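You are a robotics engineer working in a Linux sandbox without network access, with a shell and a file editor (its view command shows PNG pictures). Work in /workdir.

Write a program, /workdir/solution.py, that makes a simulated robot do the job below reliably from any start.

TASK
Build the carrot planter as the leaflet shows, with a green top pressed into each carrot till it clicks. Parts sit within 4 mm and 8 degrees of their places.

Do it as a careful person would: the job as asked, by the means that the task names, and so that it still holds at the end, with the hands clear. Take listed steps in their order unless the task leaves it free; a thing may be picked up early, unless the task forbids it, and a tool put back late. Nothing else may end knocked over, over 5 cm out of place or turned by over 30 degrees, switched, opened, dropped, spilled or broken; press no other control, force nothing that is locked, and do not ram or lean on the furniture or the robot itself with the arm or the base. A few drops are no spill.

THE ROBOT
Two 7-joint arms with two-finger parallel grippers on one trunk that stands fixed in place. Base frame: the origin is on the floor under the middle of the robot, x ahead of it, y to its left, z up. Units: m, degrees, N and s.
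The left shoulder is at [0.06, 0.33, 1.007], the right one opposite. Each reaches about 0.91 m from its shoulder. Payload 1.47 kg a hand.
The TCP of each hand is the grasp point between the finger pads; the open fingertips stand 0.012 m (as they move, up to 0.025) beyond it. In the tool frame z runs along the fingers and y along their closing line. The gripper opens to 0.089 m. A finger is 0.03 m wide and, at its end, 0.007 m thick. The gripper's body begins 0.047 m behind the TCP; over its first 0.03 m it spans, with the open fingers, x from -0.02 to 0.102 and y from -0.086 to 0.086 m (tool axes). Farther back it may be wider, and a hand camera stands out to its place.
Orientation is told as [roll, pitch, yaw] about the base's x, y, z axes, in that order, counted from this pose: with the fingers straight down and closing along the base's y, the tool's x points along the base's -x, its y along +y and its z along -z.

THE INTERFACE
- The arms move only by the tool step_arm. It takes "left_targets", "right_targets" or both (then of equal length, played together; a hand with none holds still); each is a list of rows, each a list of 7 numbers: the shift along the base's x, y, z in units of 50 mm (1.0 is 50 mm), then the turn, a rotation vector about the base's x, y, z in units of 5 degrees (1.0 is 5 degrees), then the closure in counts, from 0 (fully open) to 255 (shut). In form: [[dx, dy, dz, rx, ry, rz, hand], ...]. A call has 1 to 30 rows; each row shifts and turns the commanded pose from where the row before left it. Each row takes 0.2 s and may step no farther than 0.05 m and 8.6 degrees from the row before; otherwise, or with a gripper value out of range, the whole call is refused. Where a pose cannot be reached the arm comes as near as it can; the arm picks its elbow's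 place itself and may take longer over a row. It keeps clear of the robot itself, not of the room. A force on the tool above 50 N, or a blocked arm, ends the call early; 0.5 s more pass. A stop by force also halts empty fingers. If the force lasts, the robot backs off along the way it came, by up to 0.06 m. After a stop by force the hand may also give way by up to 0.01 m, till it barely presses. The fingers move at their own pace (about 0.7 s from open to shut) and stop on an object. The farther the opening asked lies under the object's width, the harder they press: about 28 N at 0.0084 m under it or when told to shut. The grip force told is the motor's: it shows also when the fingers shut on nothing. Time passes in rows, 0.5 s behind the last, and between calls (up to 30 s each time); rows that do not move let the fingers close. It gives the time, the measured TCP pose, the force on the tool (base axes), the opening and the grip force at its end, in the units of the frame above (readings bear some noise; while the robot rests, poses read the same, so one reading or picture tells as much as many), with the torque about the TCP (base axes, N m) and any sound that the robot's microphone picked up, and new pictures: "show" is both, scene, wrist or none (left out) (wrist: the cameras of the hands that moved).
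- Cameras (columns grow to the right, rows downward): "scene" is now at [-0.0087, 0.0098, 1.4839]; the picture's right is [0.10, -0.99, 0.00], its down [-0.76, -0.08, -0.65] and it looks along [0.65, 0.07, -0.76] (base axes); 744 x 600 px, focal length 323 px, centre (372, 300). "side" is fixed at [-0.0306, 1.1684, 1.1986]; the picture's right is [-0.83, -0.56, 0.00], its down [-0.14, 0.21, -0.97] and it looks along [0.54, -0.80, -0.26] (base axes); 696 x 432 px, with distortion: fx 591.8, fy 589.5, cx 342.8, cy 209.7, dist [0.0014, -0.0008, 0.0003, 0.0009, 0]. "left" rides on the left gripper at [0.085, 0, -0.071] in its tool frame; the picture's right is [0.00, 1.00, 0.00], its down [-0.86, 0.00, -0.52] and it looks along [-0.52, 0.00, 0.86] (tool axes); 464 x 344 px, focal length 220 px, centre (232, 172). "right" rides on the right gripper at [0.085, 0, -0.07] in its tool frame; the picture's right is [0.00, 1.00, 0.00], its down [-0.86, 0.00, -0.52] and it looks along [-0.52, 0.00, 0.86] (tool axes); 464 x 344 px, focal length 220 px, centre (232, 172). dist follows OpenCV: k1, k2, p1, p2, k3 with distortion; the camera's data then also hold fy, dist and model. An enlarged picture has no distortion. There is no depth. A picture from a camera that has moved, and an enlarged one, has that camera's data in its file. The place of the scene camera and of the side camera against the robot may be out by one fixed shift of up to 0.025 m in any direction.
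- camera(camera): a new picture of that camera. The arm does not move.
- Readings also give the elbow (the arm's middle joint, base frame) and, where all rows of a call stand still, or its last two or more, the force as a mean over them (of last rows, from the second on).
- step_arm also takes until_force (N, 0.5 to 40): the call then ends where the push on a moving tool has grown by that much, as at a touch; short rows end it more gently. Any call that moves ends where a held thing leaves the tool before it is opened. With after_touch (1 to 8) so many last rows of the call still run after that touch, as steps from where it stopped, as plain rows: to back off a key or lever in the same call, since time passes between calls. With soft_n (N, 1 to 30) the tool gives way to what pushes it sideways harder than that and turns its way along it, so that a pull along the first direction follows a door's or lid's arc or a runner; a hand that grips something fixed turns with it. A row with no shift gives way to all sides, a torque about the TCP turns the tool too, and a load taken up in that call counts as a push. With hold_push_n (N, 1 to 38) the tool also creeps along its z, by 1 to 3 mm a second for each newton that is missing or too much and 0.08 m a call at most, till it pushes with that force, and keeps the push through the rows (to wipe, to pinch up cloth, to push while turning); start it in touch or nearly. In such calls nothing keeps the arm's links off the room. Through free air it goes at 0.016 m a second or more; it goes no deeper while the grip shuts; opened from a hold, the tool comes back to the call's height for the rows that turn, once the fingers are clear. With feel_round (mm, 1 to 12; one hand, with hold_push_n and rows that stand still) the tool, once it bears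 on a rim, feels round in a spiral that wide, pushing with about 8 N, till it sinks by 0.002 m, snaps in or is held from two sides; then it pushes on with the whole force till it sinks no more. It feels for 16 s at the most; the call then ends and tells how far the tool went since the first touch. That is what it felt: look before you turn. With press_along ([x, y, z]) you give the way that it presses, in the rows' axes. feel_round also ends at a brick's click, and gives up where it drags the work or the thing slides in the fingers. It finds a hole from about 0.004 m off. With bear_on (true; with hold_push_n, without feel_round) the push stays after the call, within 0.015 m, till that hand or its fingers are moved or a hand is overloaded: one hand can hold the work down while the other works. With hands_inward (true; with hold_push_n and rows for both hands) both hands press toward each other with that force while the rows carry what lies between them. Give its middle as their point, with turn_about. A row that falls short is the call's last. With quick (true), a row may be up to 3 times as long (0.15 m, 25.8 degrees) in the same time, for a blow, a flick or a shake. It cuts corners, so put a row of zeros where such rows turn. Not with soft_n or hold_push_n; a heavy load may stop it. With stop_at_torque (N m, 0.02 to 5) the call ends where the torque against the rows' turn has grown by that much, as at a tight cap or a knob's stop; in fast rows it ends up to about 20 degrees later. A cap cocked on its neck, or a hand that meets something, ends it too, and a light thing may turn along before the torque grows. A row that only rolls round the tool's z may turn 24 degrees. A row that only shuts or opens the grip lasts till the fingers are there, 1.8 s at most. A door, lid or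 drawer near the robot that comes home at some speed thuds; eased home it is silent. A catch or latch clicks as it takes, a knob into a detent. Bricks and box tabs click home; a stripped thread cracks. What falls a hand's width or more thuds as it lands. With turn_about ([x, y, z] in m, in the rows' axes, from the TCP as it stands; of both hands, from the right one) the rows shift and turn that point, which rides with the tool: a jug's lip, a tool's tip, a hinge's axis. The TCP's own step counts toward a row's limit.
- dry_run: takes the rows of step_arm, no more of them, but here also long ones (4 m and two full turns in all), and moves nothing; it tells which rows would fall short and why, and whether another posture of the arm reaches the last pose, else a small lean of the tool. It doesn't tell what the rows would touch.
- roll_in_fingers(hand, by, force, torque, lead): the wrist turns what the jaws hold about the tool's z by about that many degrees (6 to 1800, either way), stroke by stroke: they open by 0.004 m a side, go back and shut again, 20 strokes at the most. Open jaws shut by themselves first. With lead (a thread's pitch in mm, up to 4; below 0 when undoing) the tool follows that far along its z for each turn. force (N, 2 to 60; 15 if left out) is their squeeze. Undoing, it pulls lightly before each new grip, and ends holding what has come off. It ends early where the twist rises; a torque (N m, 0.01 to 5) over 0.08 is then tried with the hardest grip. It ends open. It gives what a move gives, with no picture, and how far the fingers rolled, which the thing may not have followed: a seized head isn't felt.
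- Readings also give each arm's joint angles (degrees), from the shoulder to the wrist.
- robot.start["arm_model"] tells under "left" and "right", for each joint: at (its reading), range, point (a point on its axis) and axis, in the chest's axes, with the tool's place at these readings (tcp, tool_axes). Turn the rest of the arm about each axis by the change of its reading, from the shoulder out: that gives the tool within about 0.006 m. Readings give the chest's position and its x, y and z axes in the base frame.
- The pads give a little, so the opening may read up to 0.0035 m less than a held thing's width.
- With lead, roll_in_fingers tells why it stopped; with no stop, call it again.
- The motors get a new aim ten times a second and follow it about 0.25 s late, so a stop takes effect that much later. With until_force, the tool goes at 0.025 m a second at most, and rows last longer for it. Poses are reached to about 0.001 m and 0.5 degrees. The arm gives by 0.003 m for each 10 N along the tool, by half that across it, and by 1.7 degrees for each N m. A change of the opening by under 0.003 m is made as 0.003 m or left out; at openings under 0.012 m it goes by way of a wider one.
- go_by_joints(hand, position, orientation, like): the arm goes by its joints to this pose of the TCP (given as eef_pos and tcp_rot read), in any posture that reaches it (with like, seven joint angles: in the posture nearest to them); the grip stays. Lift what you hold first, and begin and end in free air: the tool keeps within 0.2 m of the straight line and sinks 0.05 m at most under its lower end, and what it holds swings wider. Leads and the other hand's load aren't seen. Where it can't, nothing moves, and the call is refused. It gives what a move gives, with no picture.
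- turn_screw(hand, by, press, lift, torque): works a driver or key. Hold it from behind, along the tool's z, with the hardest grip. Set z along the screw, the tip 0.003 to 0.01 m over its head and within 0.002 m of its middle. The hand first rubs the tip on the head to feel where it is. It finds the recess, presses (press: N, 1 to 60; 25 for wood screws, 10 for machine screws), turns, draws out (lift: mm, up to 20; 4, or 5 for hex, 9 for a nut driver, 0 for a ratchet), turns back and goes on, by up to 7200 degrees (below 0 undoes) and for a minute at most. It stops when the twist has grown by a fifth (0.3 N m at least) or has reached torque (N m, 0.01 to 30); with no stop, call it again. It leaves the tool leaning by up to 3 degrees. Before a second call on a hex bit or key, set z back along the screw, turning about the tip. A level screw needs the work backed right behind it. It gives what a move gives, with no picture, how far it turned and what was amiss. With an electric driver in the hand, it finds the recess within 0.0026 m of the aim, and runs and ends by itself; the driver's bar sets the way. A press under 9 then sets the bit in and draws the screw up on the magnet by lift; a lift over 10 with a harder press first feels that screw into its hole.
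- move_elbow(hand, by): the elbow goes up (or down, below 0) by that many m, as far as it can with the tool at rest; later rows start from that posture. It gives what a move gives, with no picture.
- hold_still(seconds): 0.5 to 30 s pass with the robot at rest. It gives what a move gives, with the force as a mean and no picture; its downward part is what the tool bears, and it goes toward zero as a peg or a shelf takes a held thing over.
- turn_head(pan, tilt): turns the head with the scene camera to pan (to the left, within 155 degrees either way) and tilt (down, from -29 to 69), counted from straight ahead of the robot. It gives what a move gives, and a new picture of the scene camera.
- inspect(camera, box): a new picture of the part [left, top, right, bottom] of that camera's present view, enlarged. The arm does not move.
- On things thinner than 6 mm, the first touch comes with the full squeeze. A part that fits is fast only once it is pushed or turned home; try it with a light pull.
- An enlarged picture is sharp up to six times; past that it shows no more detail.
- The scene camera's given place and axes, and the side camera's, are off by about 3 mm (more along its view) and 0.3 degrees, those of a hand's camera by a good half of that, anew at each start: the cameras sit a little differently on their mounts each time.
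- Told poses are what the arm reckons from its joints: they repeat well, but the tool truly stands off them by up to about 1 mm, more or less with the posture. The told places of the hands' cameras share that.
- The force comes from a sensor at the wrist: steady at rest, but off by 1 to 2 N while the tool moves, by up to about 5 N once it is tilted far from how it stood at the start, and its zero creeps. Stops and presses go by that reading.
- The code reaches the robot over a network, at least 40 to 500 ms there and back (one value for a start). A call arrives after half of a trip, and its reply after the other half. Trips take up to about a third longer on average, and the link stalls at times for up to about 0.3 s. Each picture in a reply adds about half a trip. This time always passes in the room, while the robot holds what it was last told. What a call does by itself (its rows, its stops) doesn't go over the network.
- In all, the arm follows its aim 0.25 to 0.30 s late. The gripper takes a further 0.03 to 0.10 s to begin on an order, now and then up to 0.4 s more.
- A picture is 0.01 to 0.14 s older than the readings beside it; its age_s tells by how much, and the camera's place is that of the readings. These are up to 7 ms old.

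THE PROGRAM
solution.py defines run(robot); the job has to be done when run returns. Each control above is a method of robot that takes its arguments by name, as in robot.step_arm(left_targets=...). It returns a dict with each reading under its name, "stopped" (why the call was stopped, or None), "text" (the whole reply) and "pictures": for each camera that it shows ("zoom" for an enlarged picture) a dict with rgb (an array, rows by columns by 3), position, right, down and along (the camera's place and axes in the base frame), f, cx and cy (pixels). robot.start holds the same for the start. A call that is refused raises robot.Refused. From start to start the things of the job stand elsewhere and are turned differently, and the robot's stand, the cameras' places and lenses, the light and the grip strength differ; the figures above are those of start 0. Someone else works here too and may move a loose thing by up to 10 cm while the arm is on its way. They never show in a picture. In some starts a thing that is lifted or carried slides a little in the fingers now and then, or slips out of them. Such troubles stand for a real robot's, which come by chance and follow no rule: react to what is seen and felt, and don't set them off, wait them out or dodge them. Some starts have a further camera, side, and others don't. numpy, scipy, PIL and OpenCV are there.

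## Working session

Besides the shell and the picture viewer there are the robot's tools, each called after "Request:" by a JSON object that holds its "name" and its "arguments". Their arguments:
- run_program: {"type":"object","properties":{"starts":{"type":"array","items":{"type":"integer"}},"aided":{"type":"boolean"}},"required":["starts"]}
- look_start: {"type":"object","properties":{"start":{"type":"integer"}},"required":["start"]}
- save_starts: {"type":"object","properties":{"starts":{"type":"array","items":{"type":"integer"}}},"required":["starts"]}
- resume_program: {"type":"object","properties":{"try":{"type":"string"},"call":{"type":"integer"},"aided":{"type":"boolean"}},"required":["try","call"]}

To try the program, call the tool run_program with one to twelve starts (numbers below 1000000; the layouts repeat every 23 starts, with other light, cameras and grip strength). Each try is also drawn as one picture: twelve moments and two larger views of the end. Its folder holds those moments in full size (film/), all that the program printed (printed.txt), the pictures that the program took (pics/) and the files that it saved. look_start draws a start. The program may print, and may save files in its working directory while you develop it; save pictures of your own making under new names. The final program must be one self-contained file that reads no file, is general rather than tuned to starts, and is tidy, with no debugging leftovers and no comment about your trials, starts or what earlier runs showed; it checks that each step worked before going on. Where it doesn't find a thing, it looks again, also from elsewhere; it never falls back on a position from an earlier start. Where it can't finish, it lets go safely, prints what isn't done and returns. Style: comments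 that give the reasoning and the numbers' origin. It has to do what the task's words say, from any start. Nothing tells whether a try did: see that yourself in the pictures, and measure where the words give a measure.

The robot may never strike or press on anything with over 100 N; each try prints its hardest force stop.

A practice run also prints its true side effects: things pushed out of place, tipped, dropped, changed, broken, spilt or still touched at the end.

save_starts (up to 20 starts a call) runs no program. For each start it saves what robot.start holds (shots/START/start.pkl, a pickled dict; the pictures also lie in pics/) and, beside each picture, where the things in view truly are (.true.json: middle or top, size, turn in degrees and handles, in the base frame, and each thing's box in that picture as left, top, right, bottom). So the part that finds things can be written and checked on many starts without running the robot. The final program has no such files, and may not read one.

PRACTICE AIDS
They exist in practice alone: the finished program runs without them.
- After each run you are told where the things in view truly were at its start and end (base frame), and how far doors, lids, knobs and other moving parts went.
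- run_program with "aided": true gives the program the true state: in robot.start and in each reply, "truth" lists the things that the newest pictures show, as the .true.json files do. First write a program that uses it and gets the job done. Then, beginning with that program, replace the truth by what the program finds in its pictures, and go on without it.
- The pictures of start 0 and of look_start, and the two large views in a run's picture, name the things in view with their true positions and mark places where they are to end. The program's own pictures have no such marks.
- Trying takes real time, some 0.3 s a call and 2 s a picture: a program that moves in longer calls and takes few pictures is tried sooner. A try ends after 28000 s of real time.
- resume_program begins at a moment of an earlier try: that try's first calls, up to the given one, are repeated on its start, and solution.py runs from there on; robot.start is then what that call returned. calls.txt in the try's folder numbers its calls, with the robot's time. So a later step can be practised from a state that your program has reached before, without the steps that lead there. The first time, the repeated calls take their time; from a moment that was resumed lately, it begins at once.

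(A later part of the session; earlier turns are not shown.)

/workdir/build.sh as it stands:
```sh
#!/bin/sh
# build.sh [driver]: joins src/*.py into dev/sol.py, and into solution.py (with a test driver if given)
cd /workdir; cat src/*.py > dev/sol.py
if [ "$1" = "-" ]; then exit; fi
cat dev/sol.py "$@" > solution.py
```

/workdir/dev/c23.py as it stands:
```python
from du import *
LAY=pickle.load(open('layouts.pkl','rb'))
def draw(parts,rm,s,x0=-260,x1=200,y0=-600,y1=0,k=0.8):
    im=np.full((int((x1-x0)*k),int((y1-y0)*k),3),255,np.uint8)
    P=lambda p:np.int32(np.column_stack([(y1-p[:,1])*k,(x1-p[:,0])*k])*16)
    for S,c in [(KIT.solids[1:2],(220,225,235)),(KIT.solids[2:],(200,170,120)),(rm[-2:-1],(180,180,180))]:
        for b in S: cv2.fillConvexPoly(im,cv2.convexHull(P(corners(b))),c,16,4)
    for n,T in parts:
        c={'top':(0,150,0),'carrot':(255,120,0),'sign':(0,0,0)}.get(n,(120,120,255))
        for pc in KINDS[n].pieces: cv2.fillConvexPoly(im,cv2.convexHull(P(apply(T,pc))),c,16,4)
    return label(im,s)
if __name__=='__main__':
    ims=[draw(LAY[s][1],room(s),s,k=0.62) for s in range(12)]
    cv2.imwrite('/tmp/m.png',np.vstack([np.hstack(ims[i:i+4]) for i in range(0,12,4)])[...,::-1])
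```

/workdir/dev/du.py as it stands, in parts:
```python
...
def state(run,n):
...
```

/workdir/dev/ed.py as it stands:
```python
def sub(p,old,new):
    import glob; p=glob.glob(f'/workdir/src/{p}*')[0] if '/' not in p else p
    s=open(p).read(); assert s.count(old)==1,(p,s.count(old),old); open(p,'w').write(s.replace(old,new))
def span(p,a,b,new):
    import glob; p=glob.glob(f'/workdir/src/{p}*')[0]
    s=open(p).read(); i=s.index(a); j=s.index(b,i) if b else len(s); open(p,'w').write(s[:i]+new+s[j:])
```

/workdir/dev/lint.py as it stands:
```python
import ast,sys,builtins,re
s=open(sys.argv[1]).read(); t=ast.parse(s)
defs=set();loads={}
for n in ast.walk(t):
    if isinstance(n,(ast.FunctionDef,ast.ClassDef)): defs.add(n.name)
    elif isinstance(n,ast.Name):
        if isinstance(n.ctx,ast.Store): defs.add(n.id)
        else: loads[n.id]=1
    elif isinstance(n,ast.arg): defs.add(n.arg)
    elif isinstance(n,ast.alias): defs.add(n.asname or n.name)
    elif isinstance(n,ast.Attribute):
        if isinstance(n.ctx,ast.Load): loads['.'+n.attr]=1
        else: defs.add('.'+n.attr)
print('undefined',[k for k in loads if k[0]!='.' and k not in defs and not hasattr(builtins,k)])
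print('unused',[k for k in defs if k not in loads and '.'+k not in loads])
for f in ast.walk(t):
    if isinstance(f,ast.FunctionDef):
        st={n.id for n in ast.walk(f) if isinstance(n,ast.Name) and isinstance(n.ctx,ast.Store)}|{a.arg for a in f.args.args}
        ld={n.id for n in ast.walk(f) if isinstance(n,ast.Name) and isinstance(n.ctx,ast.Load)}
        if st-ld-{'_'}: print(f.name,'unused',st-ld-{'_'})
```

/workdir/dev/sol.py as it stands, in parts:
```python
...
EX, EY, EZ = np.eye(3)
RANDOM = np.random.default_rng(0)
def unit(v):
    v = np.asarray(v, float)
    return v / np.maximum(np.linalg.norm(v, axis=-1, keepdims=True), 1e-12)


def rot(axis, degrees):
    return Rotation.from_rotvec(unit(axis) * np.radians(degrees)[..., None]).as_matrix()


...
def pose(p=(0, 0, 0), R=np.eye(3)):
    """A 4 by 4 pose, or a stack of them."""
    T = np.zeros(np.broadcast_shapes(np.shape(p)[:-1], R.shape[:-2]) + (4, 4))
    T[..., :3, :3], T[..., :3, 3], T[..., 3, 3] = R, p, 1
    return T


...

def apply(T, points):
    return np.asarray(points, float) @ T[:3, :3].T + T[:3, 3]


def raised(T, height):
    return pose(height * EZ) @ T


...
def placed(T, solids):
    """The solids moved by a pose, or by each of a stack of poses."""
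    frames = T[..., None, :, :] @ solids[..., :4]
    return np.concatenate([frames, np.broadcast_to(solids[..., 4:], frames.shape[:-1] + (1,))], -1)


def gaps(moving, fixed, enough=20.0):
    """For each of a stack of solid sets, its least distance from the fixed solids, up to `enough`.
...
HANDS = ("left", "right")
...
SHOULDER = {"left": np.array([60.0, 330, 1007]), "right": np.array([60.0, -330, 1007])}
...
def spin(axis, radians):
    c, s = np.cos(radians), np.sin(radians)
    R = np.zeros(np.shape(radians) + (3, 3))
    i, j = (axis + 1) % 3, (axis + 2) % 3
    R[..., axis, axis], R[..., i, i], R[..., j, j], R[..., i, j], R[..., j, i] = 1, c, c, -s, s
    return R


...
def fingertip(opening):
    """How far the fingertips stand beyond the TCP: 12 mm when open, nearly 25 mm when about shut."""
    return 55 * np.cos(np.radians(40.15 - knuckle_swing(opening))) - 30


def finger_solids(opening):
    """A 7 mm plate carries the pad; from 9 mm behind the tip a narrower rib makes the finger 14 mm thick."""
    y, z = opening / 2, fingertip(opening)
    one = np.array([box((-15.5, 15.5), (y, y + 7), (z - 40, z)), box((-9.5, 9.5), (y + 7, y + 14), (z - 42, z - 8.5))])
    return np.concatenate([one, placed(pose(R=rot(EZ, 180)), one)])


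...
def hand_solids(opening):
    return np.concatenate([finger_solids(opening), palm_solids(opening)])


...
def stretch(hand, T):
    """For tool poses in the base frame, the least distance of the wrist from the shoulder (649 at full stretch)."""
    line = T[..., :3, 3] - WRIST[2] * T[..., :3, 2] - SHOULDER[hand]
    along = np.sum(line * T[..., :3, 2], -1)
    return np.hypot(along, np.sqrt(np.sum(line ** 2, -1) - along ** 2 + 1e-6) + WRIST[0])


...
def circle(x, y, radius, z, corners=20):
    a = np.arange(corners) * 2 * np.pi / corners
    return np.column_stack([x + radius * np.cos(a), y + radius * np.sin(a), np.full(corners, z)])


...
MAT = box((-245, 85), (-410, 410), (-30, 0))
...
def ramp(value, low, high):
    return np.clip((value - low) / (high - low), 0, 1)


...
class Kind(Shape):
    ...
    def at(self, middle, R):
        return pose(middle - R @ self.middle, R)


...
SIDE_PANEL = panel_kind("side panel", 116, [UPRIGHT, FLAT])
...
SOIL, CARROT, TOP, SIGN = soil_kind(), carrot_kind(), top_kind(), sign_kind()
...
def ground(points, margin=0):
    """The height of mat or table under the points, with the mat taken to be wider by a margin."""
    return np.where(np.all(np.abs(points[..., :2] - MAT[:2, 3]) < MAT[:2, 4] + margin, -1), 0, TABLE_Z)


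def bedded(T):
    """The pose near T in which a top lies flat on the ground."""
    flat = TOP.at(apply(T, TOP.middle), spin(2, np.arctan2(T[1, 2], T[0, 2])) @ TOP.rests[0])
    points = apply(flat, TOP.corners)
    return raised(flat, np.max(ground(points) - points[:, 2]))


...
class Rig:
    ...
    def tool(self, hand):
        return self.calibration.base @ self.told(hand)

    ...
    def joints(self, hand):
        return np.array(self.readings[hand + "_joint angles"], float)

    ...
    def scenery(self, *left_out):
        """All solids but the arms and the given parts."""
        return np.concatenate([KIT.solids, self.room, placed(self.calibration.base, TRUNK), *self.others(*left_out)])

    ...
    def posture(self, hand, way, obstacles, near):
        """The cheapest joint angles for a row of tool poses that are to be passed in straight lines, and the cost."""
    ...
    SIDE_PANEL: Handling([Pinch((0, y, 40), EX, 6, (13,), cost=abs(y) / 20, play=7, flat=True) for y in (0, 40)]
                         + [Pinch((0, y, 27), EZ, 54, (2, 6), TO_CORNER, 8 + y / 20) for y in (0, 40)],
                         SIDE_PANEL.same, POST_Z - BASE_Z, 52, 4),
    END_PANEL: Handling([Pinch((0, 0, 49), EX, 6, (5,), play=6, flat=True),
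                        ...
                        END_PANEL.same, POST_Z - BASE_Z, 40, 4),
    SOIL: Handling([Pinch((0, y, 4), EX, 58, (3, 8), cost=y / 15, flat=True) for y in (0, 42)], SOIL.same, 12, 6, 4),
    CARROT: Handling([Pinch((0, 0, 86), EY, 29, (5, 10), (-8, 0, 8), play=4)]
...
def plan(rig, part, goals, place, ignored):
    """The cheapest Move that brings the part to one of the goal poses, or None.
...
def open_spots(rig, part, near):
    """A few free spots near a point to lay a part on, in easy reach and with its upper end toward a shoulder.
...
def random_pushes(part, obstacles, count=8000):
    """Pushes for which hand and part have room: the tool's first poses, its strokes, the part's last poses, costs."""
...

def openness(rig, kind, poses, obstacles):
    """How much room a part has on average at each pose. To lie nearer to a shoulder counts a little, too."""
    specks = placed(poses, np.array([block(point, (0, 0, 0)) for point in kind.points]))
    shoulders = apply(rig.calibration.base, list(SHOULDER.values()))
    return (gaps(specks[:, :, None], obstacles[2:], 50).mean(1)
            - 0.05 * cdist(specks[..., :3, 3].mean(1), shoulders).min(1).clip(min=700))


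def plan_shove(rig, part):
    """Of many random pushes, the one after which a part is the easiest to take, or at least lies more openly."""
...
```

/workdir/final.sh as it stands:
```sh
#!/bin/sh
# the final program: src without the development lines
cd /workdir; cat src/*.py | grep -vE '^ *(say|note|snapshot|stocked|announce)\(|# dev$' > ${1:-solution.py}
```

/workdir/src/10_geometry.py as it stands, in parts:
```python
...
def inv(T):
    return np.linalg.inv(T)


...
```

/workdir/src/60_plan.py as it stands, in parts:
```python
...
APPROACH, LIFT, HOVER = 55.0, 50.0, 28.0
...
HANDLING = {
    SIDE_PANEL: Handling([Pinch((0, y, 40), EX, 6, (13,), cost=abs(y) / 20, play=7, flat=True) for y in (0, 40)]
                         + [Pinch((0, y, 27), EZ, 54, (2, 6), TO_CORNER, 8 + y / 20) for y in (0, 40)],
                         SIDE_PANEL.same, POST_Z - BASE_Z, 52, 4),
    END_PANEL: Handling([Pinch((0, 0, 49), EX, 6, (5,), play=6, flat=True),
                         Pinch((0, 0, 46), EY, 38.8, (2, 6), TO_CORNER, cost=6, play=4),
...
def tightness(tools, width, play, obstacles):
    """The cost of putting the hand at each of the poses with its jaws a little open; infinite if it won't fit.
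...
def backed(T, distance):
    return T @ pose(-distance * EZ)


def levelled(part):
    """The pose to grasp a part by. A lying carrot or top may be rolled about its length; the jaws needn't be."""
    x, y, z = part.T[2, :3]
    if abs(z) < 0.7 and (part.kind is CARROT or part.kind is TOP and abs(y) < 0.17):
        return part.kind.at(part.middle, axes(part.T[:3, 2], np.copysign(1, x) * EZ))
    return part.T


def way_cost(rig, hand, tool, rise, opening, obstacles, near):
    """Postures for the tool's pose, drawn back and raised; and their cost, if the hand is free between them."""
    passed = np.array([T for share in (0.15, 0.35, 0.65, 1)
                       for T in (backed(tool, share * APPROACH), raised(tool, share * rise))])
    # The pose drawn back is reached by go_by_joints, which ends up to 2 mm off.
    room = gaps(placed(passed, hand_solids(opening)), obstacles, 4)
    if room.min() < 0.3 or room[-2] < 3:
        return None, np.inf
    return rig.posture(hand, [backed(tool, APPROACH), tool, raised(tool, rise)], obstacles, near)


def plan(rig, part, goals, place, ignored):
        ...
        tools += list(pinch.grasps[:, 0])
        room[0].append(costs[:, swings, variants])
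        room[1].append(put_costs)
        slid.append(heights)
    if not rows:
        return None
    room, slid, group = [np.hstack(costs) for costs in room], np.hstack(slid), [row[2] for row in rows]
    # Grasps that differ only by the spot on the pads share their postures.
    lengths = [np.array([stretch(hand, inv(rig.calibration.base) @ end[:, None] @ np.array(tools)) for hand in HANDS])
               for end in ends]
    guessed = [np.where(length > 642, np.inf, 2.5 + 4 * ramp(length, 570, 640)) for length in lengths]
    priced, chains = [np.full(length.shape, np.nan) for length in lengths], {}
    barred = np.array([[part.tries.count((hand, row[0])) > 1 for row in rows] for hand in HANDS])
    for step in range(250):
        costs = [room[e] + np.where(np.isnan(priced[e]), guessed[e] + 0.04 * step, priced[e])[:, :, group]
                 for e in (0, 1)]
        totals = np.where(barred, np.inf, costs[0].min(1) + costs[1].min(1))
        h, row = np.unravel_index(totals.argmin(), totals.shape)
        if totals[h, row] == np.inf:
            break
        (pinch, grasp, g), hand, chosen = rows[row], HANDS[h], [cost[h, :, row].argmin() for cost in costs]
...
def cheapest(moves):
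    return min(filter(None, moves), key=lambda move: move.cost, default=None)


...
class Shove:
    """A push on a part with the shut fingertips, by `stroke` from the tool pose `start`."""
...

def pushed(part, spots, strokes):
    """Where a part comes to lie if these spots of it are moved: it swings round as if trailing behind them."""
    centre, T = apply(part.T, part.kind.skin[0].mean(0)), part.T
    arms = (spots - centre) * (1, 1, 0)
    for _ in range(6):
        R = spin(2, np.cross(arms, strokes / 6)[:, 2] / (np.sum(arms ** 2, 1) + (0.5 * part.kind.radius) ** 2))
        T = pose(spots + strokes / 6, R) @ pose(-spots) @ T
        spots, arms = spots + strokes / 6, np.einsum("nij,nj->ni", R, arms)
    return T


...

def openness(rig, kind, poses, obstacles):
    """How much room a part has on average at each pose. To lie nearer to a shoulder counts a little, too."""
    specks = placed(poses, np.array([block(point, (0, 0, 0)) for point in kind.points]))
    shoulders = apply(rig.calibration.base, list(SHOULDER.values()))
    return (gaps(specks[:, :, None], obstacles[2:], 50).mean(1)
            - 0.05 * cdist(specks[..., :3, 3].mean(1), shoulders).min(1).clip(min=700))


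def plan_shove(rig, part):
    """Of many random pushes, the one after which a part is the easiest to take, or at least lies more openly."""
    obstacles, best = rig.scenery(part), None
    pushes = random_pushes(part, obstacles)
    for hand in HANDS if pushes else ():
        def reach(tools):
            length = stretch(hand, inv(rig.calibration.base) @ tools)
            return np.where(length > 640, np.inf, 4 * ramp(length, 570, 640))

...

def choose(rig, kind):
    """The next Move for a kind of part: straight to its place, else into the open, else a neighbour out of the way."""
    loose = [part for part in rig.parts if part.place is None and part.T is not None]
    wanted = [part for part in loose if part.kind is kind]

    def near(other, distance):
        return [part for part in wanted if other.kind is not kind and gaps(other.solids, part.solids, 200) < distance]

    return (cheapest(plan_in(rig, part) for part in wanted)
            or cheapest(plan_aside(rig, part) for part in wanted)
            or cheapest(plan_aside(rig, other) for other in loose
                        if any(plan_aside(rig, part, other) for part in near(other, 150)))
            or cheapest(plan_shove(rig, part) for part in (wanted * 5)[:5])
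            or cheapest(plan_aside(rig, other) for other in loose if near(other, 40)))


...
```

```bash
cd /workdir/dev && cat > c57.py <<'E'
from du import *
rig=state('029_start53',722); part=[p for p in rig.parts if p.kind is TOP and p.place is None][0]
t=time.time();rows=[]
for i in range(20):
    P=random_pushes(part,rig.scenery(part))
    if not P: continue
    s,k,e,c=P; ok=c<np.inf
    rows.append(np.column_stack([s[:,:3,3],k[:,:2],c,s[:,:3,2],s[:,:2,0],stretch('right',inv(rig.calibration.base)@s),(e@np.append(TOP.middle,1))[:,:2]])[ok])
print(np.vstack(rows).round(1),time.time()-t)
E
python c57.py; sed -n 80,150p ../src/10_geometry.py
```

```text
    return np.column_stack([pose(centre, R), [*half, radius]])


def box(x, y, z):
    spans = np.array([x, y, z], float)
    return block(spans.mean(1), np.ptp(spans, axis=1) / 2)


def rod(a, b, radius, half_width=0.0):
    """A capsule from a to b, widened by half_width along x."""
    along = np.subtract(b, a) + 1e-6 * EZ
    return block(np.add(a, b) / 2, (half_width, 0, np.linalg.norm(along) / 2), radius, axes(along, EX))


def placed(T, solids):
    """The solids moved by a pose, or by each of a stack of poses."""
    frames = T[..., None, :, :] @ solids[..., :4]
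    return np.concatenate([frames, np.broadcast_to(solids[..., 4:], frames.shape[:-1] + (1,))], -1)


def gaps(moving, fixed, enough=20.0):
    """For each of a stack of solid sets, its least distance from the fixed solids, up to `enough`.

    Pairs that may be near are tried along their separating axes, which never overstates the distance.
    """
    stack = moving.reshape(-1, *moving.shape[-3:])
    least = np.full(len(stack), float(enough))
    centre = stack[..., :3, 3]
    reach = np.linalg.norm(stack[..., :3, 4], axis=-1) + stack[..., 3, 4] + enough
    span = np.einsum("bij,bj->bi", np.abs(fixed[:, :3, :3]), fixed[:, :3, 4]) + fixed[:, 3:, 4]
    low, high = (centre - reach[..., None]).min((0, 1)), (centre + reach[..., None]).max((0, 1))
    for other in fixed[np.all((fixed[:, :3, 3] + span > low) & (fixed[:, :3, 3] - span < high), 1)]:
        local, size = (centre - other[:3, 3]) @ other[:3, :3], other[:3, 4]
        outside = local - np.clip(local, -size, size)
        near = np.sum(outside ** 2, -1) < (reach + other[3, 4]) ** 2
        if not near.any():
            continue
        own, offset = stack[near], local[near]
        frame, half = own[:, :3, :3].transpose(0, 2, 1) @ other[:3, :3], own[:, :3, 4]
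        back = np.einsum("nij,nj->ni", frame, offset)
        normals = unit(np.concatenate([
            frame, np.broadcast_to(np.eye(3), frame.shape), outside[near][:, None],
            (back - np.clip(back, -half, half))[:, None] @ frame,
            np.cross(frame[:, :, None], np.eye(3)).reshape(-1, 9, 3)], 1) + 1e-9)
        apart = (np.abs(normals @ offset[..., None]) - np.abs(normals @ frame.transpose(0, 2, 1)) @ half[..., None])
        apart = (apart[..., 0] - np.abs(normals) @ size).max(1) - own[:, 3, 4] - other[3, 4]
        np.minimum.at(least, np.nonzero(near)[0], apart)
    return least.reshape(moving.shape[:-3])


def first_hit(eye, rays, solids):
    """How far each ray from the eye gets before it meets a solid. Rounded solids count as square here."""
    reach = np.full(len(rays), 1e4)
    for solid in solids:
        half, offset = solid[:3, 4] + solid[3, 4] - 0.3, eye - solid[:3, 3]
        clear = offset @ offset - half @ half
        near = np.flatnonzero(-rays @ offset > np.sqrt(clear)) if clear > 0 else np.arange(len(rays))
        start, way = (offset @ solid[:3, :3])[:, None], solid[:3, :3].T @ rays[near].T + 1e-9
        a, b = (-half[:, None] - start) / way, (half[:, None] - start) / way
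        enter, leave = np.minimum(a, b).max(0), np.maximum(a, b).min(0)
        reach[near] = np.where((enter < leave) & (enter > 0), np.minimum(enter, reach[near]), reach[near])
    return reach


def hidden(points, eye, solids):
    """Which points the solids hide from the eye. Points on a solid's near side count as seen."""
    return first_hit(eye, unit(points - eye), solids) < np.linalg.norm(points - eye, axis=1)

Traceback (most recent call last):
  File "/workdir/dev/c57.py", line 9, in <module>
    print(np.vstack(rows).round(1),time.time()-t)
          ~~~~~~~~~^^^^^^
ValueError: need at least one array to concatenate
```

```bash
cd /workdir && cp src/60_plan.py /tmp/60_old.py && cd dev && cat > e66.py <<'E'
from ed import *
sub('10','''def first_hit(''','''def depths(points, solids):
    """How deep each point lies in the solids; below zero outside them."""
    deepest = -np.inf
    for solid in solids:
        beyond = np.abs((points - solid[:3, 3]) @ solid[:3, :3]) - solid[:3, 4]
        distance = np.linalg.norm(beyond.clip(min=0), axis=-1) + beyond.max(-1).clip(max=0)
        deepest = np.maximum(deepest, solid[3, 4] - distance)
    return deepest


def first_hit(''')
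sub('10','''def apply(T, points):
    return np.asarray(points, float) @ T[:3, :3].T + T[:3, 3]
''','''def apply(T, points):
    """The points moved by a pose, or by each of a stack of poses."""
    return np.asarray(points, float) @ T[..., :3, :3].swapaxes(-1, -2) + (T[..., None, :3, 3] if T.ndim > 2 else T[:3, 3])
''')
span('60','def pushed(','def openness','''def random_pushes(rig, hand, part, obstacles, count=40000):
    """Pushes that meet the part and for which the hand has room: its first poses, its strokes, and their costs."""
    fingers, spots = finger_solids(0), apply(part.T, RANDOM.choice(part.kind.skin[0], count))
    headings = [rot(EZ, RANDOM.uniform(0, 360, count)) for _ in range(3)]
    R = headings[0] @ rot(EY, 180 - 65 * RANDOM.random(count) ** 1.5) @ headings[1]
    strokes = headings[2] @ EX * RANDOM.uniform(20, 35 + part.kind.radius, (count, 1))
    tips = spots - 18 * unit(strokes) + RANDOM.normal(0, 6, (count, 3))
    # The fingertips go nearly down to the ground or, over racks and blocks, only a little below the spot.
    floor = ground(tips, 10) + RANDOM.uniform(1.5, 4, count)
    floor[::2] = np.maximum(floor, spots[:, 2] - 5)[::2]
    tips[:, 2] = floor + np.abs(R[:, 2, :2]) @ (15.5, 7)
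    starts, costs = backed(pose(tips, R), fingertip(0)), np.linalg.norm(strokes, axis=1) / 30

    def add(price, shifts):
        left = costs < np.inf
        if left.any():
            costs[left] += price(pose(shifts[left]) @ starts[left])

    for share in (0, 1):
        add(lambda tools: reach_cost(rig, hand, tools) / 2, share * strokes)
    add(lambda tools: np.where(gaps(placed(tools, fingers), part.solids, 3) < 3, np.inf, 0), 0 * strokes)
    add(lambda tools: np.where(gaps(placed(tools, fingers), part.solids, 0) > -2, np.inf, 0), 14 * unit(strokes))
    add(lambda tools: tightness(tools, 0, 0, np.concatenate([obstacles, part.solids])), 0 * strokes)
    for share in (1, 0.6, 0.3):
        add(lambda tools: tightness(tools, 0, 0, obstacles) / 3, share * strokes)
    chosen = np.argsort(costs + RANDOM.uniform(0, 25, count))[:min(200, np.sum(costs < np.inf))]
    return starts[chosen], strokes[chosen], costs[chosen]


def pushed(part, starts, strokes, obstacles):
    """Where each push leaves a part, and whether it jams on the way.

    In small steps the part slides and swings out of the fingers, which also drag it along a little, and then
    out of whatever it has met.
    """
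    skin, T, worst = part.kind.skin[0], pose(0 * strokes) @ part.T, 0
    near = obstacles[1:][gaps(obstacles[1:, None], part.solids, 150) < 30 + part.kind.radius]
    probes, gyration = circle(0, 0, 3, 0, 8), 0.5 * part.kind.radius
    bedding = depths(apply(part.T, skin), near).clip(min=0) if len(near) else 0
    for share in np.linspace(0, 1, 50):
        tools = inv(pose(share * strokes) @ starts)
        for sunk, allowed, drag in ((lambda points: depths(apply(tools, points), finger_solids(0)), 0, 0.6),
                                    (lambda points: depths(points, near) + 0 * points[..., 0], bedding, 0)):
            points = apply(T, skin)
            deep, centres = (sunk(points) - allowed).clip(min=0), points.mean(1)
            spots = points[np.arange(len(T)), deep.argmax(1)]
            ways = unit(drag * unit(strokes) - unit(sunk(spots[:, None] + probes).clip(min=-9) @ probes))
            levers = np.cross(spots - centres, ways)[:, 2] / gyration
            steps = deep.max(1) / (1 + levers ** 2)
            T = pose(centres + steps[:, None] * ways, spin(2, steps * levers / gyration)) @ pose(-centres) @ T
            worst = np.maximum(worst, deep.max(1))
    return T, worst > 2 + np.linalg.norm(strokes, axis=1) / 40


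''')
span('60','def plan_shove(','def choose(','''def plan_shove(rig, hand, part):
    """Of many random pushes, the one after which a part is the easiest to take, or at least lies more openly."""
    obstacles, shoves = rig.scenery(part), []
    starts, strokes, costs = random_pushes(rig, hand, part, obstacles)
    if not len(costs):
        return None
    ends, jams = pushed(part, starts, strokes, obstacles)
    gain = openness(rig, part.kind, ends, obstacles) - openness(rig, part.kind, part.T[None], obstacles)
    ease = 40 - 25 * np.tanh(gain / 8)
    for pinch in HANDLING[part.kind].pinches:
        tools = ends[:, None] @ inv(part.T) @ levelled(part) @ pinch.grasps[::2, pinch.costs[0].argmin()]
        prices = tightness(tools, pinch.width, pinch.play + 3, obstacles) + reach_cost(rig, hand, tools)
        ease = np.minimum(ease, prices.min(1) + pinch.costs.min())
    # No part is to get near the table's front edge.
    costs += ease + 20 * ramp(apply(ends, part.kind.points)[..., 0].min(1), -220, -270) + 30 * jams
    for i in np.argsort(costs)[:10]:
        end = pose(strokes[i]) @ starts[i]
        way = [backed(starts[i], APPROACH), starts[i], end, backed(end, APPROACH)]
        chain, cost = rig.posture(hand, way, obstacles, rig.joints(hand))
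        if cost < np.inf and gaps(placed(np.array(way), hand_solids(0)), obstacles).min() > 0:
            shoves.append(Shove(part, hand, starts[i], strokes[i], ends[i], chain, costs[i] + cost))
    return cheapest(shoves)


''')
sub('60','plan_shove(rig, part) for part in (wanted * 5)[:5])','plan_shove(rig, hand, part) for hand in HANDS for part in (wanted * 5)[:5])')
sub('60','''def way_cost(''','''def reach_cost(rig, hand, tools):
    """A quick guess at how hard the tool poses are to reach."""
    length = stretch(hand, inv(rig.calibration.base) @ tools)
    return np.where(length > 642, np.inf, 4 * ramp(length, 570, 640))


def way_cost(''')
span('60','''    lengths = [np.array([stretch''','''    barred =''','''    guessed = [2.5 + np.array([reach_cost(rig, hand, end[:, None] @ np.array(tools)) for hand in HANDS]) for end in ends]
    priced, chains = [np.full(guess.shape, np.nan) for guess in guessed], {}
''')
E
python e66.py; cd ..; ./build.sh -; cd dev; cat > c55.py <<'E'
from du import *
rig=state('029_start53',722); part=[p for p in rig.parts if p.kind is TOP and p.place is None][0]
T0=part.T
for rep in range(3):
  part.T=T0
  for step in range(6):
    t=time.time(); s,k,c=random_pushes(rig,'right',part,rig.scenery(part)); t1=time.time()
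    if len(c): e,j=pushed(part,s,k,rig.scenery(part)); print(len(c),'jams',j.sum(),'down',(k[:,1]<0).sum(),((k[:,1]<0)&~j).sum(),round(t1-t,1),round(time.time()-t1,1),end=' ')
    t=time.time(); m=choose(rig,TOP)
    if not m: print('FAIL');break
    print(f'sh{m.stroke[:2].round()} lean {m.start[:3,2].round(2)} c{m.cost:.0f} to {apply(m.goal,TOP.middle).round()} {m.goal[:2,2]}' if isinstance(m,Shove) else f"{'*'*(m.place is None)}{m.part.kind.name[0]}{m.pinch.width:.0f}:{m.cost:.0f}",round(time.time()-t))
    m.part.T=m.goal
    if not isinstance(m,Shove): break
E
python c55.py
```

```text
1 jams 0 down 1 1 0.3 0.0 sh[-9. 28.] lean [ 0.12  0.73 -0.68] c49 to [107. -83.  -2.] [-0.5  -0.86] 4
sh[  6. -21.] lean [ 0.15  0.15 -0.98] c51 to [106. -91.  -2.] [-0.52 -0.85] 3
FAIL
2 jams 0 down 0 0 0.3 0.0 sh[  1. -26.] lean [ 0.14 -0.25 -0.96] c57 to [ 107. -103.   -2.] [-0.42 -0.91] 4
sh[ 7. 25.] lean [ 0.1   0.4  -0.91] c45 to [106. -98.  -2.] [-0.41 -0.91] 4
sh[-5. 34.] lean [ 0.16  0.64 -0.75] c45 to [106. -82.  -2.] [-0.52 -0.85] 4
1 jams 0 down 0 0 0.3 0.0 sh[ 2. 53.] lean [ 0.05 -0.01 -1.  ] c48 to [103. -45.  -2.] [-0.23 -0.97] 3
sh[  4. -23.] lean [ 0.18 -0.16 -0.97] c60 to [107. -51.  -2.] [-0.54 -0.84] 4
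sh[  2. -21.] lean [ 0.15  0.13 -0.98] c60 to [109. -63.  -2.] [-0.44 -0.9 ] 3
1 jams 0 down 0 0 0.3 0.0 sh[ 13. -30.] lean [ 0.01  0.02 -1.  ] c52 to [107. -93.  -2.] [-0.36 -0.93] 3
sh[ 4. 21.] lean [ 0.18  0.52 -0.84] c47 to [107. -90.  -2.] [-0.33 -0.94] 4
sh[ 3. 26.] lean [ 0.03  0.58 -0.81] c49 to [107. -79.  -2.] [-0.31 -0.95] 3
sh[ -0. -25.] lean [ 0.06  0.2  -0.98] c53 to [107. -89.  -2.] [-0.48 -0.87] 3
sh[  5. -29.] lean [ 0.14  0.05 -0.99] c49 to [ 105. -111.   -2.] [-0.52 -0.85] 3
sh[-6. 19.] lean [ 0.    0.66 -0.75] c49 to [ 105. -108.   -2.] [-0.49 -0.87] 3
```

```bash
cd /workdir/dev && cat > e67.py <<'E'
from ed import *
span('60','def random_pushes(','def pushed(','''def sift(price, costs, *rows):
    """Adds a price to the costs of some rows, and drops those that are then out of the question."""
    costs = costs + price(*rows) if len(costs) else costs
    return [column[costs < np.inf] for column in (costs, *rows)]


def random_pushes(rig, hand, part, obstacles, count=60000):
    """Pushes that meet the part and for which the hand has room: their costs, first tool poses, and strokes."""
    def apart(tools):
        return gaps(placed(tools, finger_solids(0)), part.solids, 9)

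    def room(tools, solids):
        return reach_cost(rig, hand, tools) + tightness(tools, 0, 0, solids)

    R = rot(EY, 180 - 65 * RANDOM.random(count) ** 1.5)
    R = rot(EZ, RANDOM.uniform(0, 360, count)) @ R @ rot(EZ, RANDOM.uniform(0, 360, count))
    tips = apply(part.T, RANDOM.choice(part.kind.skin[0], count)) + RANDOM.normal(0, (16, 16, 0), (count, 3))
    # The fingertips go nearly down to the ground or, over racks and blocks, only a little below some spot of the part.
    floor = ground(tips, 10) + RANDOM.uniform(1.5, 4, count)
    floor[::2] = np.maximum(floor, tips[:, 2] - 5)[::2]
    tips[:, 2] = floor + np.abs(R[:, 2, :2]) @ (15.5, 7)
    costs, starts = sift(lambda tools: 0 * tools[:, 0, 0], np.zeros(count), backed(pose(tips, R), fingertip(0)))
    costs, starts = sift(lambda tools: np.where(np.abs(apart(tools) - 5.5) < 3, 0, np.inf), costs, starts)
    costs, starts = sift(lambda tools: room(tools, np.concatenate([obstacles, part.solids])), costs, starts)
    # Each pose that is left is tried with many strokes.
    again = np.resize(np.arange(len(costs)), count // 4 * bool(len(costs)))
    strokes = rot(EZ, RANDOM.uniform(0, 360, count)) @ EX * RANDOM.uniform(20, 35 + part.kind.radius, (count, 1))
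    pushes = sift(lambda tools, ways: np.where(apart(pose(13 * unit(ways)) @ tools) < -1.5, 0, np.inf),
                  costs[again], starts[again], strokes[:len(again)])
    for share in (1, 0.6, 0.3):
        pushes = sift(lambda tools, ways: room(pose(share * ways) @ tools, obstacles) / 3, *pushes)
    chosen = np.argsort(pushes[0] + RANDOM.uniform(0, 25, len(pushes[0])))[:200]
    return [column[chosen] for column in pushes]


''')
sub('60','starts, strokes, costs = random_pushes(','costs, starts, strokes = random_pushes(')
sub('60','''    # No part is to get near the table's front edge.
    costs += ease + 20 * ramp(apply(ends, part.kind.points)[..., 0].min(1), -220, -270) + 30 * jams
''','''    costs += ease + 30 * jams + np.linalg.norm(strokes, axis=1) / 30
    # No part is to get near the table's front edge.
    costs += 20 * ramp(apply(ends, part.kind.points)[..., 0].min(1), -220, -270)
''')
span('60','def openness(','def plan_shove(','''def openness(rig, kind, poses, obstacles):
    """For each pose, the mean room around the part and where a hand would be. Being in easy reach counts, too."""
    points, shoulders = apply(poses, kind.points), apply(rig.calibration.base, list(SHOULDER.values()))
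    above = points.mean(1)[:, None] + np.vstack([circle(-20, 0, 50, 50, 8), circle(-50, 0, 80, 100, 12)])
    room = sum(np.clip(-depths(spots, obstacles[2:]), 0, 50).mean(1) for spots in (points, above))
    return room - 0.05 * cdist(points.mean(1), shoulders).min(1).clip(min=700)


''')
E
python e67.py; cd ..; ./build.sh -; cd dev; python c55.py
```

```text
Traceback (most recent call last):
  File "/workdir/dev/c55.py", line 8, in <module>
    if len(c): e,j=pushed(part,s,k,rig.scenery(part)); print(len(c),'jams',j.sum(),'down',(k[:,1]<0).sum(),((k[:,1]<0)&~j).sum(),round(t1-t,1),round(time.time()-t1,1),end=' ')
                   ~~~~~~^^^^^^^^^^^^^^^^^^^^^^^^^^^^
  File "/workdir/dev/sol.py", line 1708, in pushed
    skin, T, worst = part.kind.skin[0], pose(0 * strokes) @ part.T, 0
                                        ~~~~^^^^^^^^^^^^^
  File "/workdir/dev/sol.py", line 47, in pose
    T[..., :3, :3], T[..., :3, 3], T[..., 3, 3] = R, p, 1
                    ~^^^^^^^^^^^^
ValueError: could not broadcast input array from shape (4,4,4) into shape (4,4,3)
```

```bash
cd /workdir/dev && sed -i 's/s,k,c=random_pushes/c,s,k=random_pushes/' c55.py; python c55.py
```

```text
4 jams 0 down 0 0 2.6 0.1 sh[ -2. -64.] lean [ 0.2  -0.33 -0.92] c40 to [  99. -128.   -2.] [ 0.1  -0.99] 32
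12 jams 0 down 2 2 2.4 0.1 sh[-3. 28.] lean [ 0.15  0.69 -0.71] c46 to [  98. -119.   -2.] [ 0.19 -0.98] 31
9 jams 0 down 1 1 2.7 0.1 sh[ 6. 21.] lean [ 0.24  0.5  -0.83] c45 to [  97. -113.   -2.] [ 0.39 -0.92] 35
6 jams 0 down 2 2 2.8 0.1 sh[-1. 23.] lean [ 0.13  0.5  -0.86] c47 to [  97. -110.   -2.] [ 0.39 -0.92] 36
10 jams 0 down 0 0 2.8 0.1 sh[ -2. -64.] lean [ 0.15  0.1  -0.98] c46 to [  96. -157.   -2.] [ 0.28 -0.96] 33
24 jams 0 down 13 13 2.3 0.1 sh[ 13. -39.] lean [ 0.1   0.51 -0.85] c17 to [ 101. -185.   -2.] [-0.03 -1.  ] 27
10 jams 1 down 6 5 2.4 0.1 sh[ -1. -64.] lean [ 0.09  0.26 -0.96] c42 to [ 103. -134.   -2.] [-0.17 -0.98] 31
7 jams 0 down 3 3 2.5 0.1 sh[  2. -47.] lean [ 0.23  0.22 -0.95] c42 to [ 100. -149.   -2.] [-0. -1.] 27
15 jams 0 down 3 3 2.1 0.1 sh[ 13. -30.] lean [ 0.26  0.53 -0.8 ] c21 to [ 100. -150.   -2.] [-0. -1.] 24
13 jams 1 down 9 8 2.0 0.1 sh[-7. 21.] lean [ 0.26  0.5  -0.82] c21 to [ 100. -149.   -2.] [ 0.02 -1.  ] 23
19 jams 0 down 7 7 2.1 0.1 sh[  8. -36.] lean [ 0.2   0.5  -0.84] c19 to [ 100. -149.   -2.] [ 0.02 -1.  ] 24
12 jams 1 down 7 6 2.1 0.1 sh[ 14. -15.] lean [ 0.32  0.65 -0.68] c21 to [ 100. -149.   -2.] [ 0.02 -1.  ] 23
15 jams 0 down 6 6 2.1 0.1 sh[-1. 24.] lean [ 0.21  0.58 -0.79] c44 to [107. -86.  -2.] [-0.49 -0.87] 28
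10 jams 2 down 4 2 2.3 0.1 sh[ 2. 25.] lean [ 0.18  0.46 -0.87] c45 to [106. -82.  -2.] [-0.51 -0.86] 30
5 jams 0 down 3 3 2.5 0.1 sh[ -3. -61.] lean [ 0.12  0.09 -0.99] c46 to [ 105. -134.   -2.] [-0.47 -0.88] 30
4 jams 0 down 2 2 1.8 0.0 sh[ -8. -31.] lean [ 0.25  0.5  -0.83] c35 to [ 101. -149.   -2.] [-0.05 -1.  ] 23
20 jams 0 down 7 7 1.9 0.1 sh[  3. -49.] lean [ 0.08  0.12 -0.99] c27 to [ 102. -192.   -2.] [-0.1  -0.99] 24
51 jams 7 down 21 21 2.0 0.3 sh[ 9. 19.] lean [ 0.2   0.11 -0.97] c14 to [ 101. -184.   -2.] [-0.1  -0.99] 25
```

```bash
cd /workdir/dev && cat > c58.py <<'E'
from du import *
import sol
_s=sol.sift
def sift(p,c,*r):
    t=time.time();o=_s(p,c,*r); print(len(c),'>',len(o[0]),round(time.time()-t,1),end=' | '); return o
sol.sift=sift
rig=state('029_start53',722); part=[p for p in rig.parts if p.kind is TOP and p.place is None][0]
random_pushes(rig,'right',part,rig.scenery(part)); print()
_w=sol.way_cost
def way_cost(rig, hand, tool, rise, opening, obstacles, near):
    passed = np.array([T for share in (0.15, 0.35, 0.65, 1) for T in (backed(tool, share * APPROACH), raised(tool, share * rise))])
    room = gaps(placed(passed, hand_solids(opening)), obstacles, 4); r=_w(rig, hand, tool, rise, opening, obstacles, near)
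    if tool[0,3]>50: print(hand,opening,tool[:3,2],tool[:3,0],room.round(1),stretch(hand,inv(rig.calibration.base)@np.array([backed(tool,55),tool,raised(tool,rise)])),r[1])
    return r
sol.way_cost=way_cost
for y in (-149,-185):
    part.T=bedded(TOP.at(np.array([100,y,-2.]),rot(EZ,-90)@TOP.rests[0])); m=plan(rig,part,open_spots(rig,part,part.middle),None,()); print(y,m and m.cost)
E
python c58.py
```

```text
60000 > 60000 0.0 | 60000 > 10632 1.2 | 10632 > 511 0.9 | 15000 > 180 0.1 | 180 > 6 0.0 | 6 > 5 0.0 | 5 > 4 0.0 | 
right 66 [ 0.34  0.05 -0.94] [ 0.94 -0.02  0.34] [3.3 3.3 4.  4.  4.  4.  4.  4. ] [519.59 538.92 538.22] 1.2444250596153186
-149 16.96077883861365
right 38 [-0.    0.05 -1.  ] [ 0.   -1.   -0.05] [4.  3.6 4.  3.8 4.  4.  4.  4. ] [607.98 604.93 608.  ] 1.0811429604725258
-185 10.160395449707286
```

```bash
cd /workdir/dev && cat > e68.py <<'E'
from ed import *
span('60','def random_pushes(','def pushed(','''def random_pushes(rig, hand, part, obstacles, count=60000):
    """Pushes that meet the part and for which the hand has room: their costs, first tool poses, and strokes."""
    def meets(tools, ways):
        before, after = (gaps(placed(pose(step * unit(ways)) @ tools, finger_solids(0)), part.solids, 3)
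                         for step in (0, 15))
        return np.where((before > 2.5) & (after < -1.5), 0, np.inf)

    def room(tools, *more):
        return reach_cost(rig, hand, tools) + tightness(tools, 0, 0, np.concatenate([obstacles, MAT[None], *more]))

    headings = rot(EZ, RANDOM.uniform(0, 360, 3 * count)).reshape(3, -1, 3, 3)
    R, ways = headings[0] @ rot(EY, 180 - 65 * RANDOM.random(count) ** 1.5) @ headings[1], headings[2] @ EX
    tips = apply(part.T, RANDOM.choice(part.kind.skin[0], count)) - 20 * ways + RANDOM.normal(0, (7, 7, 0), (count, 3))
    # The fingertips go nearly down to the ground or, over racks and blocks, only a little below some spot of the part.
    floor = ground(tips) + RANDOM.uniform(1.5, 4, count)
    floor[::2] = np.maximum(floor, tips[:, 2] - 5)[::2]
    tips[:, 2] = floor + np.abs(R[:, 2, :2]) @ (15.5, 7)
    pushes = np.zeros(count), backed(pose(tips, R), fingertip(0)), ways
    for price in (lambda tools, _: reach_cost(rig, hand, tools), meets, lambda tools, _: room(tools, part.solids)):
        pushes = sift(price, *pushes)
    if not len(pushes[0]):
        return pushes
    # Few poses may be left, so each is tried with many strokes.
    costs, starts, ways = (np.resize(column, (4000, *column.shape[1:])) for column in pushes)
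    ways = np.einsum("nij,nj->ni", rot(EZ, RANDOM.normal(0, 40, len(ways))), ways)
    pushes = sift(meets, costs, starts, ways * RANDOM.uniform(20, 35 + part.kind.radius, (len(ways), 1)))
    for share in (1, 0.6, 0.3):
        pushes = sift(lambda tools, strokes: room(pose(share * strokes) @ tools) / 3, *pushes)
    chosen = np.argsort(pushes[0] + RANDOM.uniform(0, 40, len(pushes[0])))[:200]
    return [column[chosen] for column in pushes]


''')
span('60','''        tools = ends[:, None] @ inv(part.T)''','''    costs += ease + 30''','''        tools = levelled(part) @ pinch.grasps[::2, pinch.costs[0].argmin()]
        now, then = (tightness(T, pinch.width, pinch.play + 3, obstacles) + reach_cost(rig, hand, T)
                     for T in (tools, ends[:, None] @ inv(part.T) @ tools))
        # A grasp that seems to have room already has been found useless.
        ease = np.minimum(ease, np.where(now < np.inf, np.inf, then).min(1) + pinch.costs.min())
''')
sub('60','(wanted * 5)[:5]','(wanted * 3)[:5]')
E
python e68.py; cd ..; ./build.sh -; cd dev; python c58.py | head -1; python c55.py
```

```text
60000 > 26014 0.0 | 26014 > 1808 0.6 | 1808 > 39 0.1 | 4000 > 2344 0.1 | 2344 > 185 0.1 | 185 > 150 0.0 | 150 > 139 0.0 | 
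139 jams 12 down 58 49 0.9 0.7 sh[ 4. 40.] lean [ 0.19  0.62 -0.76] c44 to [104. -68.  -2.] [-0.28 -0.96] 12
152 jams 5 down 121 116 0.7 0.7 sh[  5. -64.] lean [ 0.19 -0.   -0.98] c46 to [  98. -108.   -2.] [ 0.17 -0.98] 15
154 jams 3 down 23 22 1.2 0.8 sh[  7. -58.] lean [ 0.06 -0.01 -1.  ] c39 to [ 101. -159.   -2.] [-0.09 -0.99] 18
178 jams 4 down 82 78 1.2 0.7 sh[ -8. -55.] lean [ 0.16  0.28 -0.95] c26 to [ 100. -208.   -2.] [ 0.01 -1.  ] 11
200 jams 37 down 68 59 1.4 0.9 sh[ 1. 23.] lean [ 0.26  0.08 -0.96] c16 to [ 101. -200.   -2.] [-0.06 -1.  ] 13
200 jams 43 down 60 58 1.4 1.0 sh[ -3. -49.] lean [ 0.21  0.08 -0.97] c18 to [  99. -242.   -2.] [ 0.06 -1.  ] 12
123 jams 2 down 28 26 0.9 0.6 sh[  2. -65.] lean [ 0.08  0.25 -0.97] c44 to [ 104. -148.   -2.] [-0.43 -0.9 ] 12
191 jams 11 down 79 79 1.2 0.8 sh[ -3. -42.] lean [ 0.12  0.62 -0.77] c20 to [ 101. -170.   -2.] [-0.07 -1.  ] 11
179 jams 5 down 74 74 1.2 0.8 sh[ -3. -64.] lean [ 0.08  0.48 -0.87] c22 to [ 104. -226.   -2.] [ 0.11 -0.99] 13
200 jams 40 down 64 53 1.6 1.0 *t14:18 1
105 jams 3 down 61 58 1.0 0.5 sh[  5. -61.] lean [ 0.1   0.17 -0.98] c42 to [ 102. -127.   -2.] [-0.11 -0.99] 13
200 jams 1 down 102 101 1.1 1.0 sh[ -4. -57.] lean [ 0.1   0.36 -0.93] c26 to [ 101. -178.   -2.] [-0.1  -0.99] 15
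195 jams 7 down 78 77 1.2 0.8 sh[  8. -63.] lean [ 0.09  0.38 -0.92] c20 to [ 107. -224.   -2.] [-0.53 -0.85] 14
200 jams 68 down 48 30 1.5 0.9 *t14:16 1
```

```bash
cd /workdir/dev && sed -i 's/for step in range(6):/for step in range(8):/' c43.py && (timeout 570 python c43.py a top > /tmp/o1.txt 2>&1 & timeout 570 python c43.py a "side panel" carrot "end panel" > /tmp/o2.txt 2>&1; wait); cat /tmp/o1.txt /tmp/o2.txt | tr -s ' '
```

```text
0: *t33:13 t32:12 | 1: t32:16 | 2: sh[ 44. -10.] t8:11 | 3: *s10:15 t32:15 | 4: *t33:14 t32:11 | 5: sh[ -0. -64.] *t60:12 t32:10 | 6: t32:12 | 7: t32:18 | 8: *t3:15 t32:10 | 9: t32:20 | 10: *t3:14 t32:12 | 11: *t3:13 t32:11 | 12: t32:16 | 13: sh[ 18. -32.] sh[ 31. -45.] sh[-37. 19.] sh[ 38. -36.] *s10:15 *t60:17 t32:12 | 14: *t33:15 t32:10 | 15: sh[-8. 26.] t8:7 | 16: t32:11 | 17: t8:4 sh[ 5. -20.] t8:8 | 18: *t3:13 t32:11 | 19: t32:13 | 20: t32:12 | 21: sh[-1. 21.] sh[22. 4.] sh[ -2. -48.] *t33:11 t32:11 | 22: t32:18 | 23: *t60:10 t32:12 | 24: *t3:14 t32:11 | 25: t32:22 | 26: t8:12 | 27: *t60:14 t32:10 | 
0: s6:6 | 1: s6:3 s6:5 | 2: s54:39 | 3: s6:3 | 4: s54:40 | 5:L0[-76. -3. 12.][0.9 0. 0.3] sh[ 12. -20.] sh[13. 16.] sh[-1. 21.] sh[ 20. -14.] sh[ 2. 22.] sh[18. -9.] sh[15. 15.] sh[ 13. -20.] LOOP | 6: s6:5 | 7: s54:40 | 8: sh[ -6. -144.] s54:47 | 9: s6:3 s54:40 | 10: s54:39 | 11:L2[-79. 2. 13.][0.9 0. 0.4] sh[48. 72.] sh[-38. 2.] sh[ 17. -11.] sh[19. 8.] sh[ 14. -18.] sh[20. -5.] sh[ 7. 21.] sh[22. -5.] LOOP | 12: sh[-38. 16.] s6:5 | 13: s54:39 | 14: s6:3 | 15: s6:3 | 
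```

```bash
cd /workdir/dev && cat > e69.py <<'E'
from ed import *
sub('60','''TO_CORNER, 8 + y / 20) for y in (0, 40)],
                         SIDE_PANEL.same''','''TO_CORNER, 8 + y / 20, rough=y > 40)
                            for y in (0, 40, 100)],
                         SIDE_PANEL.same''')
sub('60','''cost=y / 15, flat=True) for y in (0, 42)], SOIL.same, 12, 6, 4),''','''cost=y / 15, flat=True, rough=y > 42) for y in (0, 42, 100)],
                   SOIL.same, 12, 6, 4),''')
sub('60','''        tools = levelled(part) @ pinch.grasps[::2, pinch.costs[0].argmin()]
''','''        tools = np.vstack([levelled(part) @ turn @ pinch.grasps[::2, pinch.costs[0].argmin()] for turn in part.kind.same])
''')
E
python e69.py; cd ..; ./build.sh -; cd dev; (ONLY=5,11,8,16,17,18,19,20,21,22 timeout 570 python c43.py a "side panel" > /tmp/o1.txt 2>&1 & timeout 570 python c43.py a "soil board" carrot "end panel" sign > /tmp/o2.txt 2>&1; wait); cat /tmp/o1.txt /tmp/o2.txt | tr -s ' '
```

```text
5:L0[-76. -3. 12.][0.9 0. 0.3] sh[ 15. -23.] sh[21. -2.] sh[-5. 22.] sh[-2. 21.] sh[ 15. -14.] sh[ 22. -14.] sh[ 20. -10.] sh[ 2. -27.] LOOP | 8: sh[ 2. 45.] s54:45 | 0: s58:6 | 1: s58:6 | 2: sh[56. 78.] sh[-3. 76.] *c18:14 *s58:15 s58:9 | 3: s58:13 | 4: s58:5 | 5: s58:5 | 6: s58:6 | 7: s58:5 | 8: s58:8 | 9: s58:5 | 10: s58:9 | 11: s58:5 | 12: sh[-0. 92.] *s58:12 s58:6 | 13: sh[30. 98.] *s58:13 s58:6 | 14: sh[-105. -14.] sh[-127. 20.] s58:10 | 15: s58:5 | 
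0: c29:10 | 1: c29:11 | 2: c29:9 | 3: c29:8 | 4: c29:10 | 5: c29:13 | 6: c29:10 | 7: c29:11 | 8: *c26:10 c29:11 | 9: c29:18 | 10: *c29:7 c29:12 | 11: c29:19 | 12: c29:17 | 13: *c26:10 c29:10 | 14: c29:17 | 15: sh[-7. 81.] *c18:10 c29:11 | 16: c29:12 | 17: c29:9 | 18: *c29:13 c29:9 | 19: c29:8 | 20: c29:11 | 21: c29:16 | 22: *c26:8 c29:10 | 23: sh[-83. -0.] c29:10 | 24: c29:10 | 25: c29:19 | 26: c29:8 | 27: c29:13 | 
0: *e54:16 e39:33 | 1: *e54:17 e39:33 | 2: *e54:17 e39:36 | 3: e39:32 | 4: e39:30 | 
```

```bash
cd /workdir && cat > dev/d2.py <<'E'
def AFTER(rig): pass
UNSURE = True
LIMIT = 1600
RESUME = ("029_start53", 722)

_stock = take_stock; STOCKS = [0]
def take_stock(*a):
    STOCKS[0] += 1
    if STOCKS[0] > 9: raise RuntimeError("limit")
    _stock(*a)
E
./build.sh dev/drv_common.py dev/d2.py; ./final.sh /tmp/final.py; python dev/lint.py /tmp/final.py; awk 'length>120' /tmp/final.py
```

```text
undefined ['setback', 'refusal']
unused ['_', 'run']
white unused {'g'}
shade unused {'g'}
    return np.asarray(points, float) @ T[..., :3, :3].swapaxes(-1, -2) + (T[..., None, :3, 3] if T.ndim > 2 else T[:3, 3])
    guessed = [2.5 + np.array([reach_cost(rig, hand, end[:, None] @ np.array(tools)) for hand in HANDS]) for end in ends]
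        tools = np.vstack([levelled(part) @ turn @ pinch.grasps[::2, pinch.costs[0].argmin()] for turn in part.kind.same])
```

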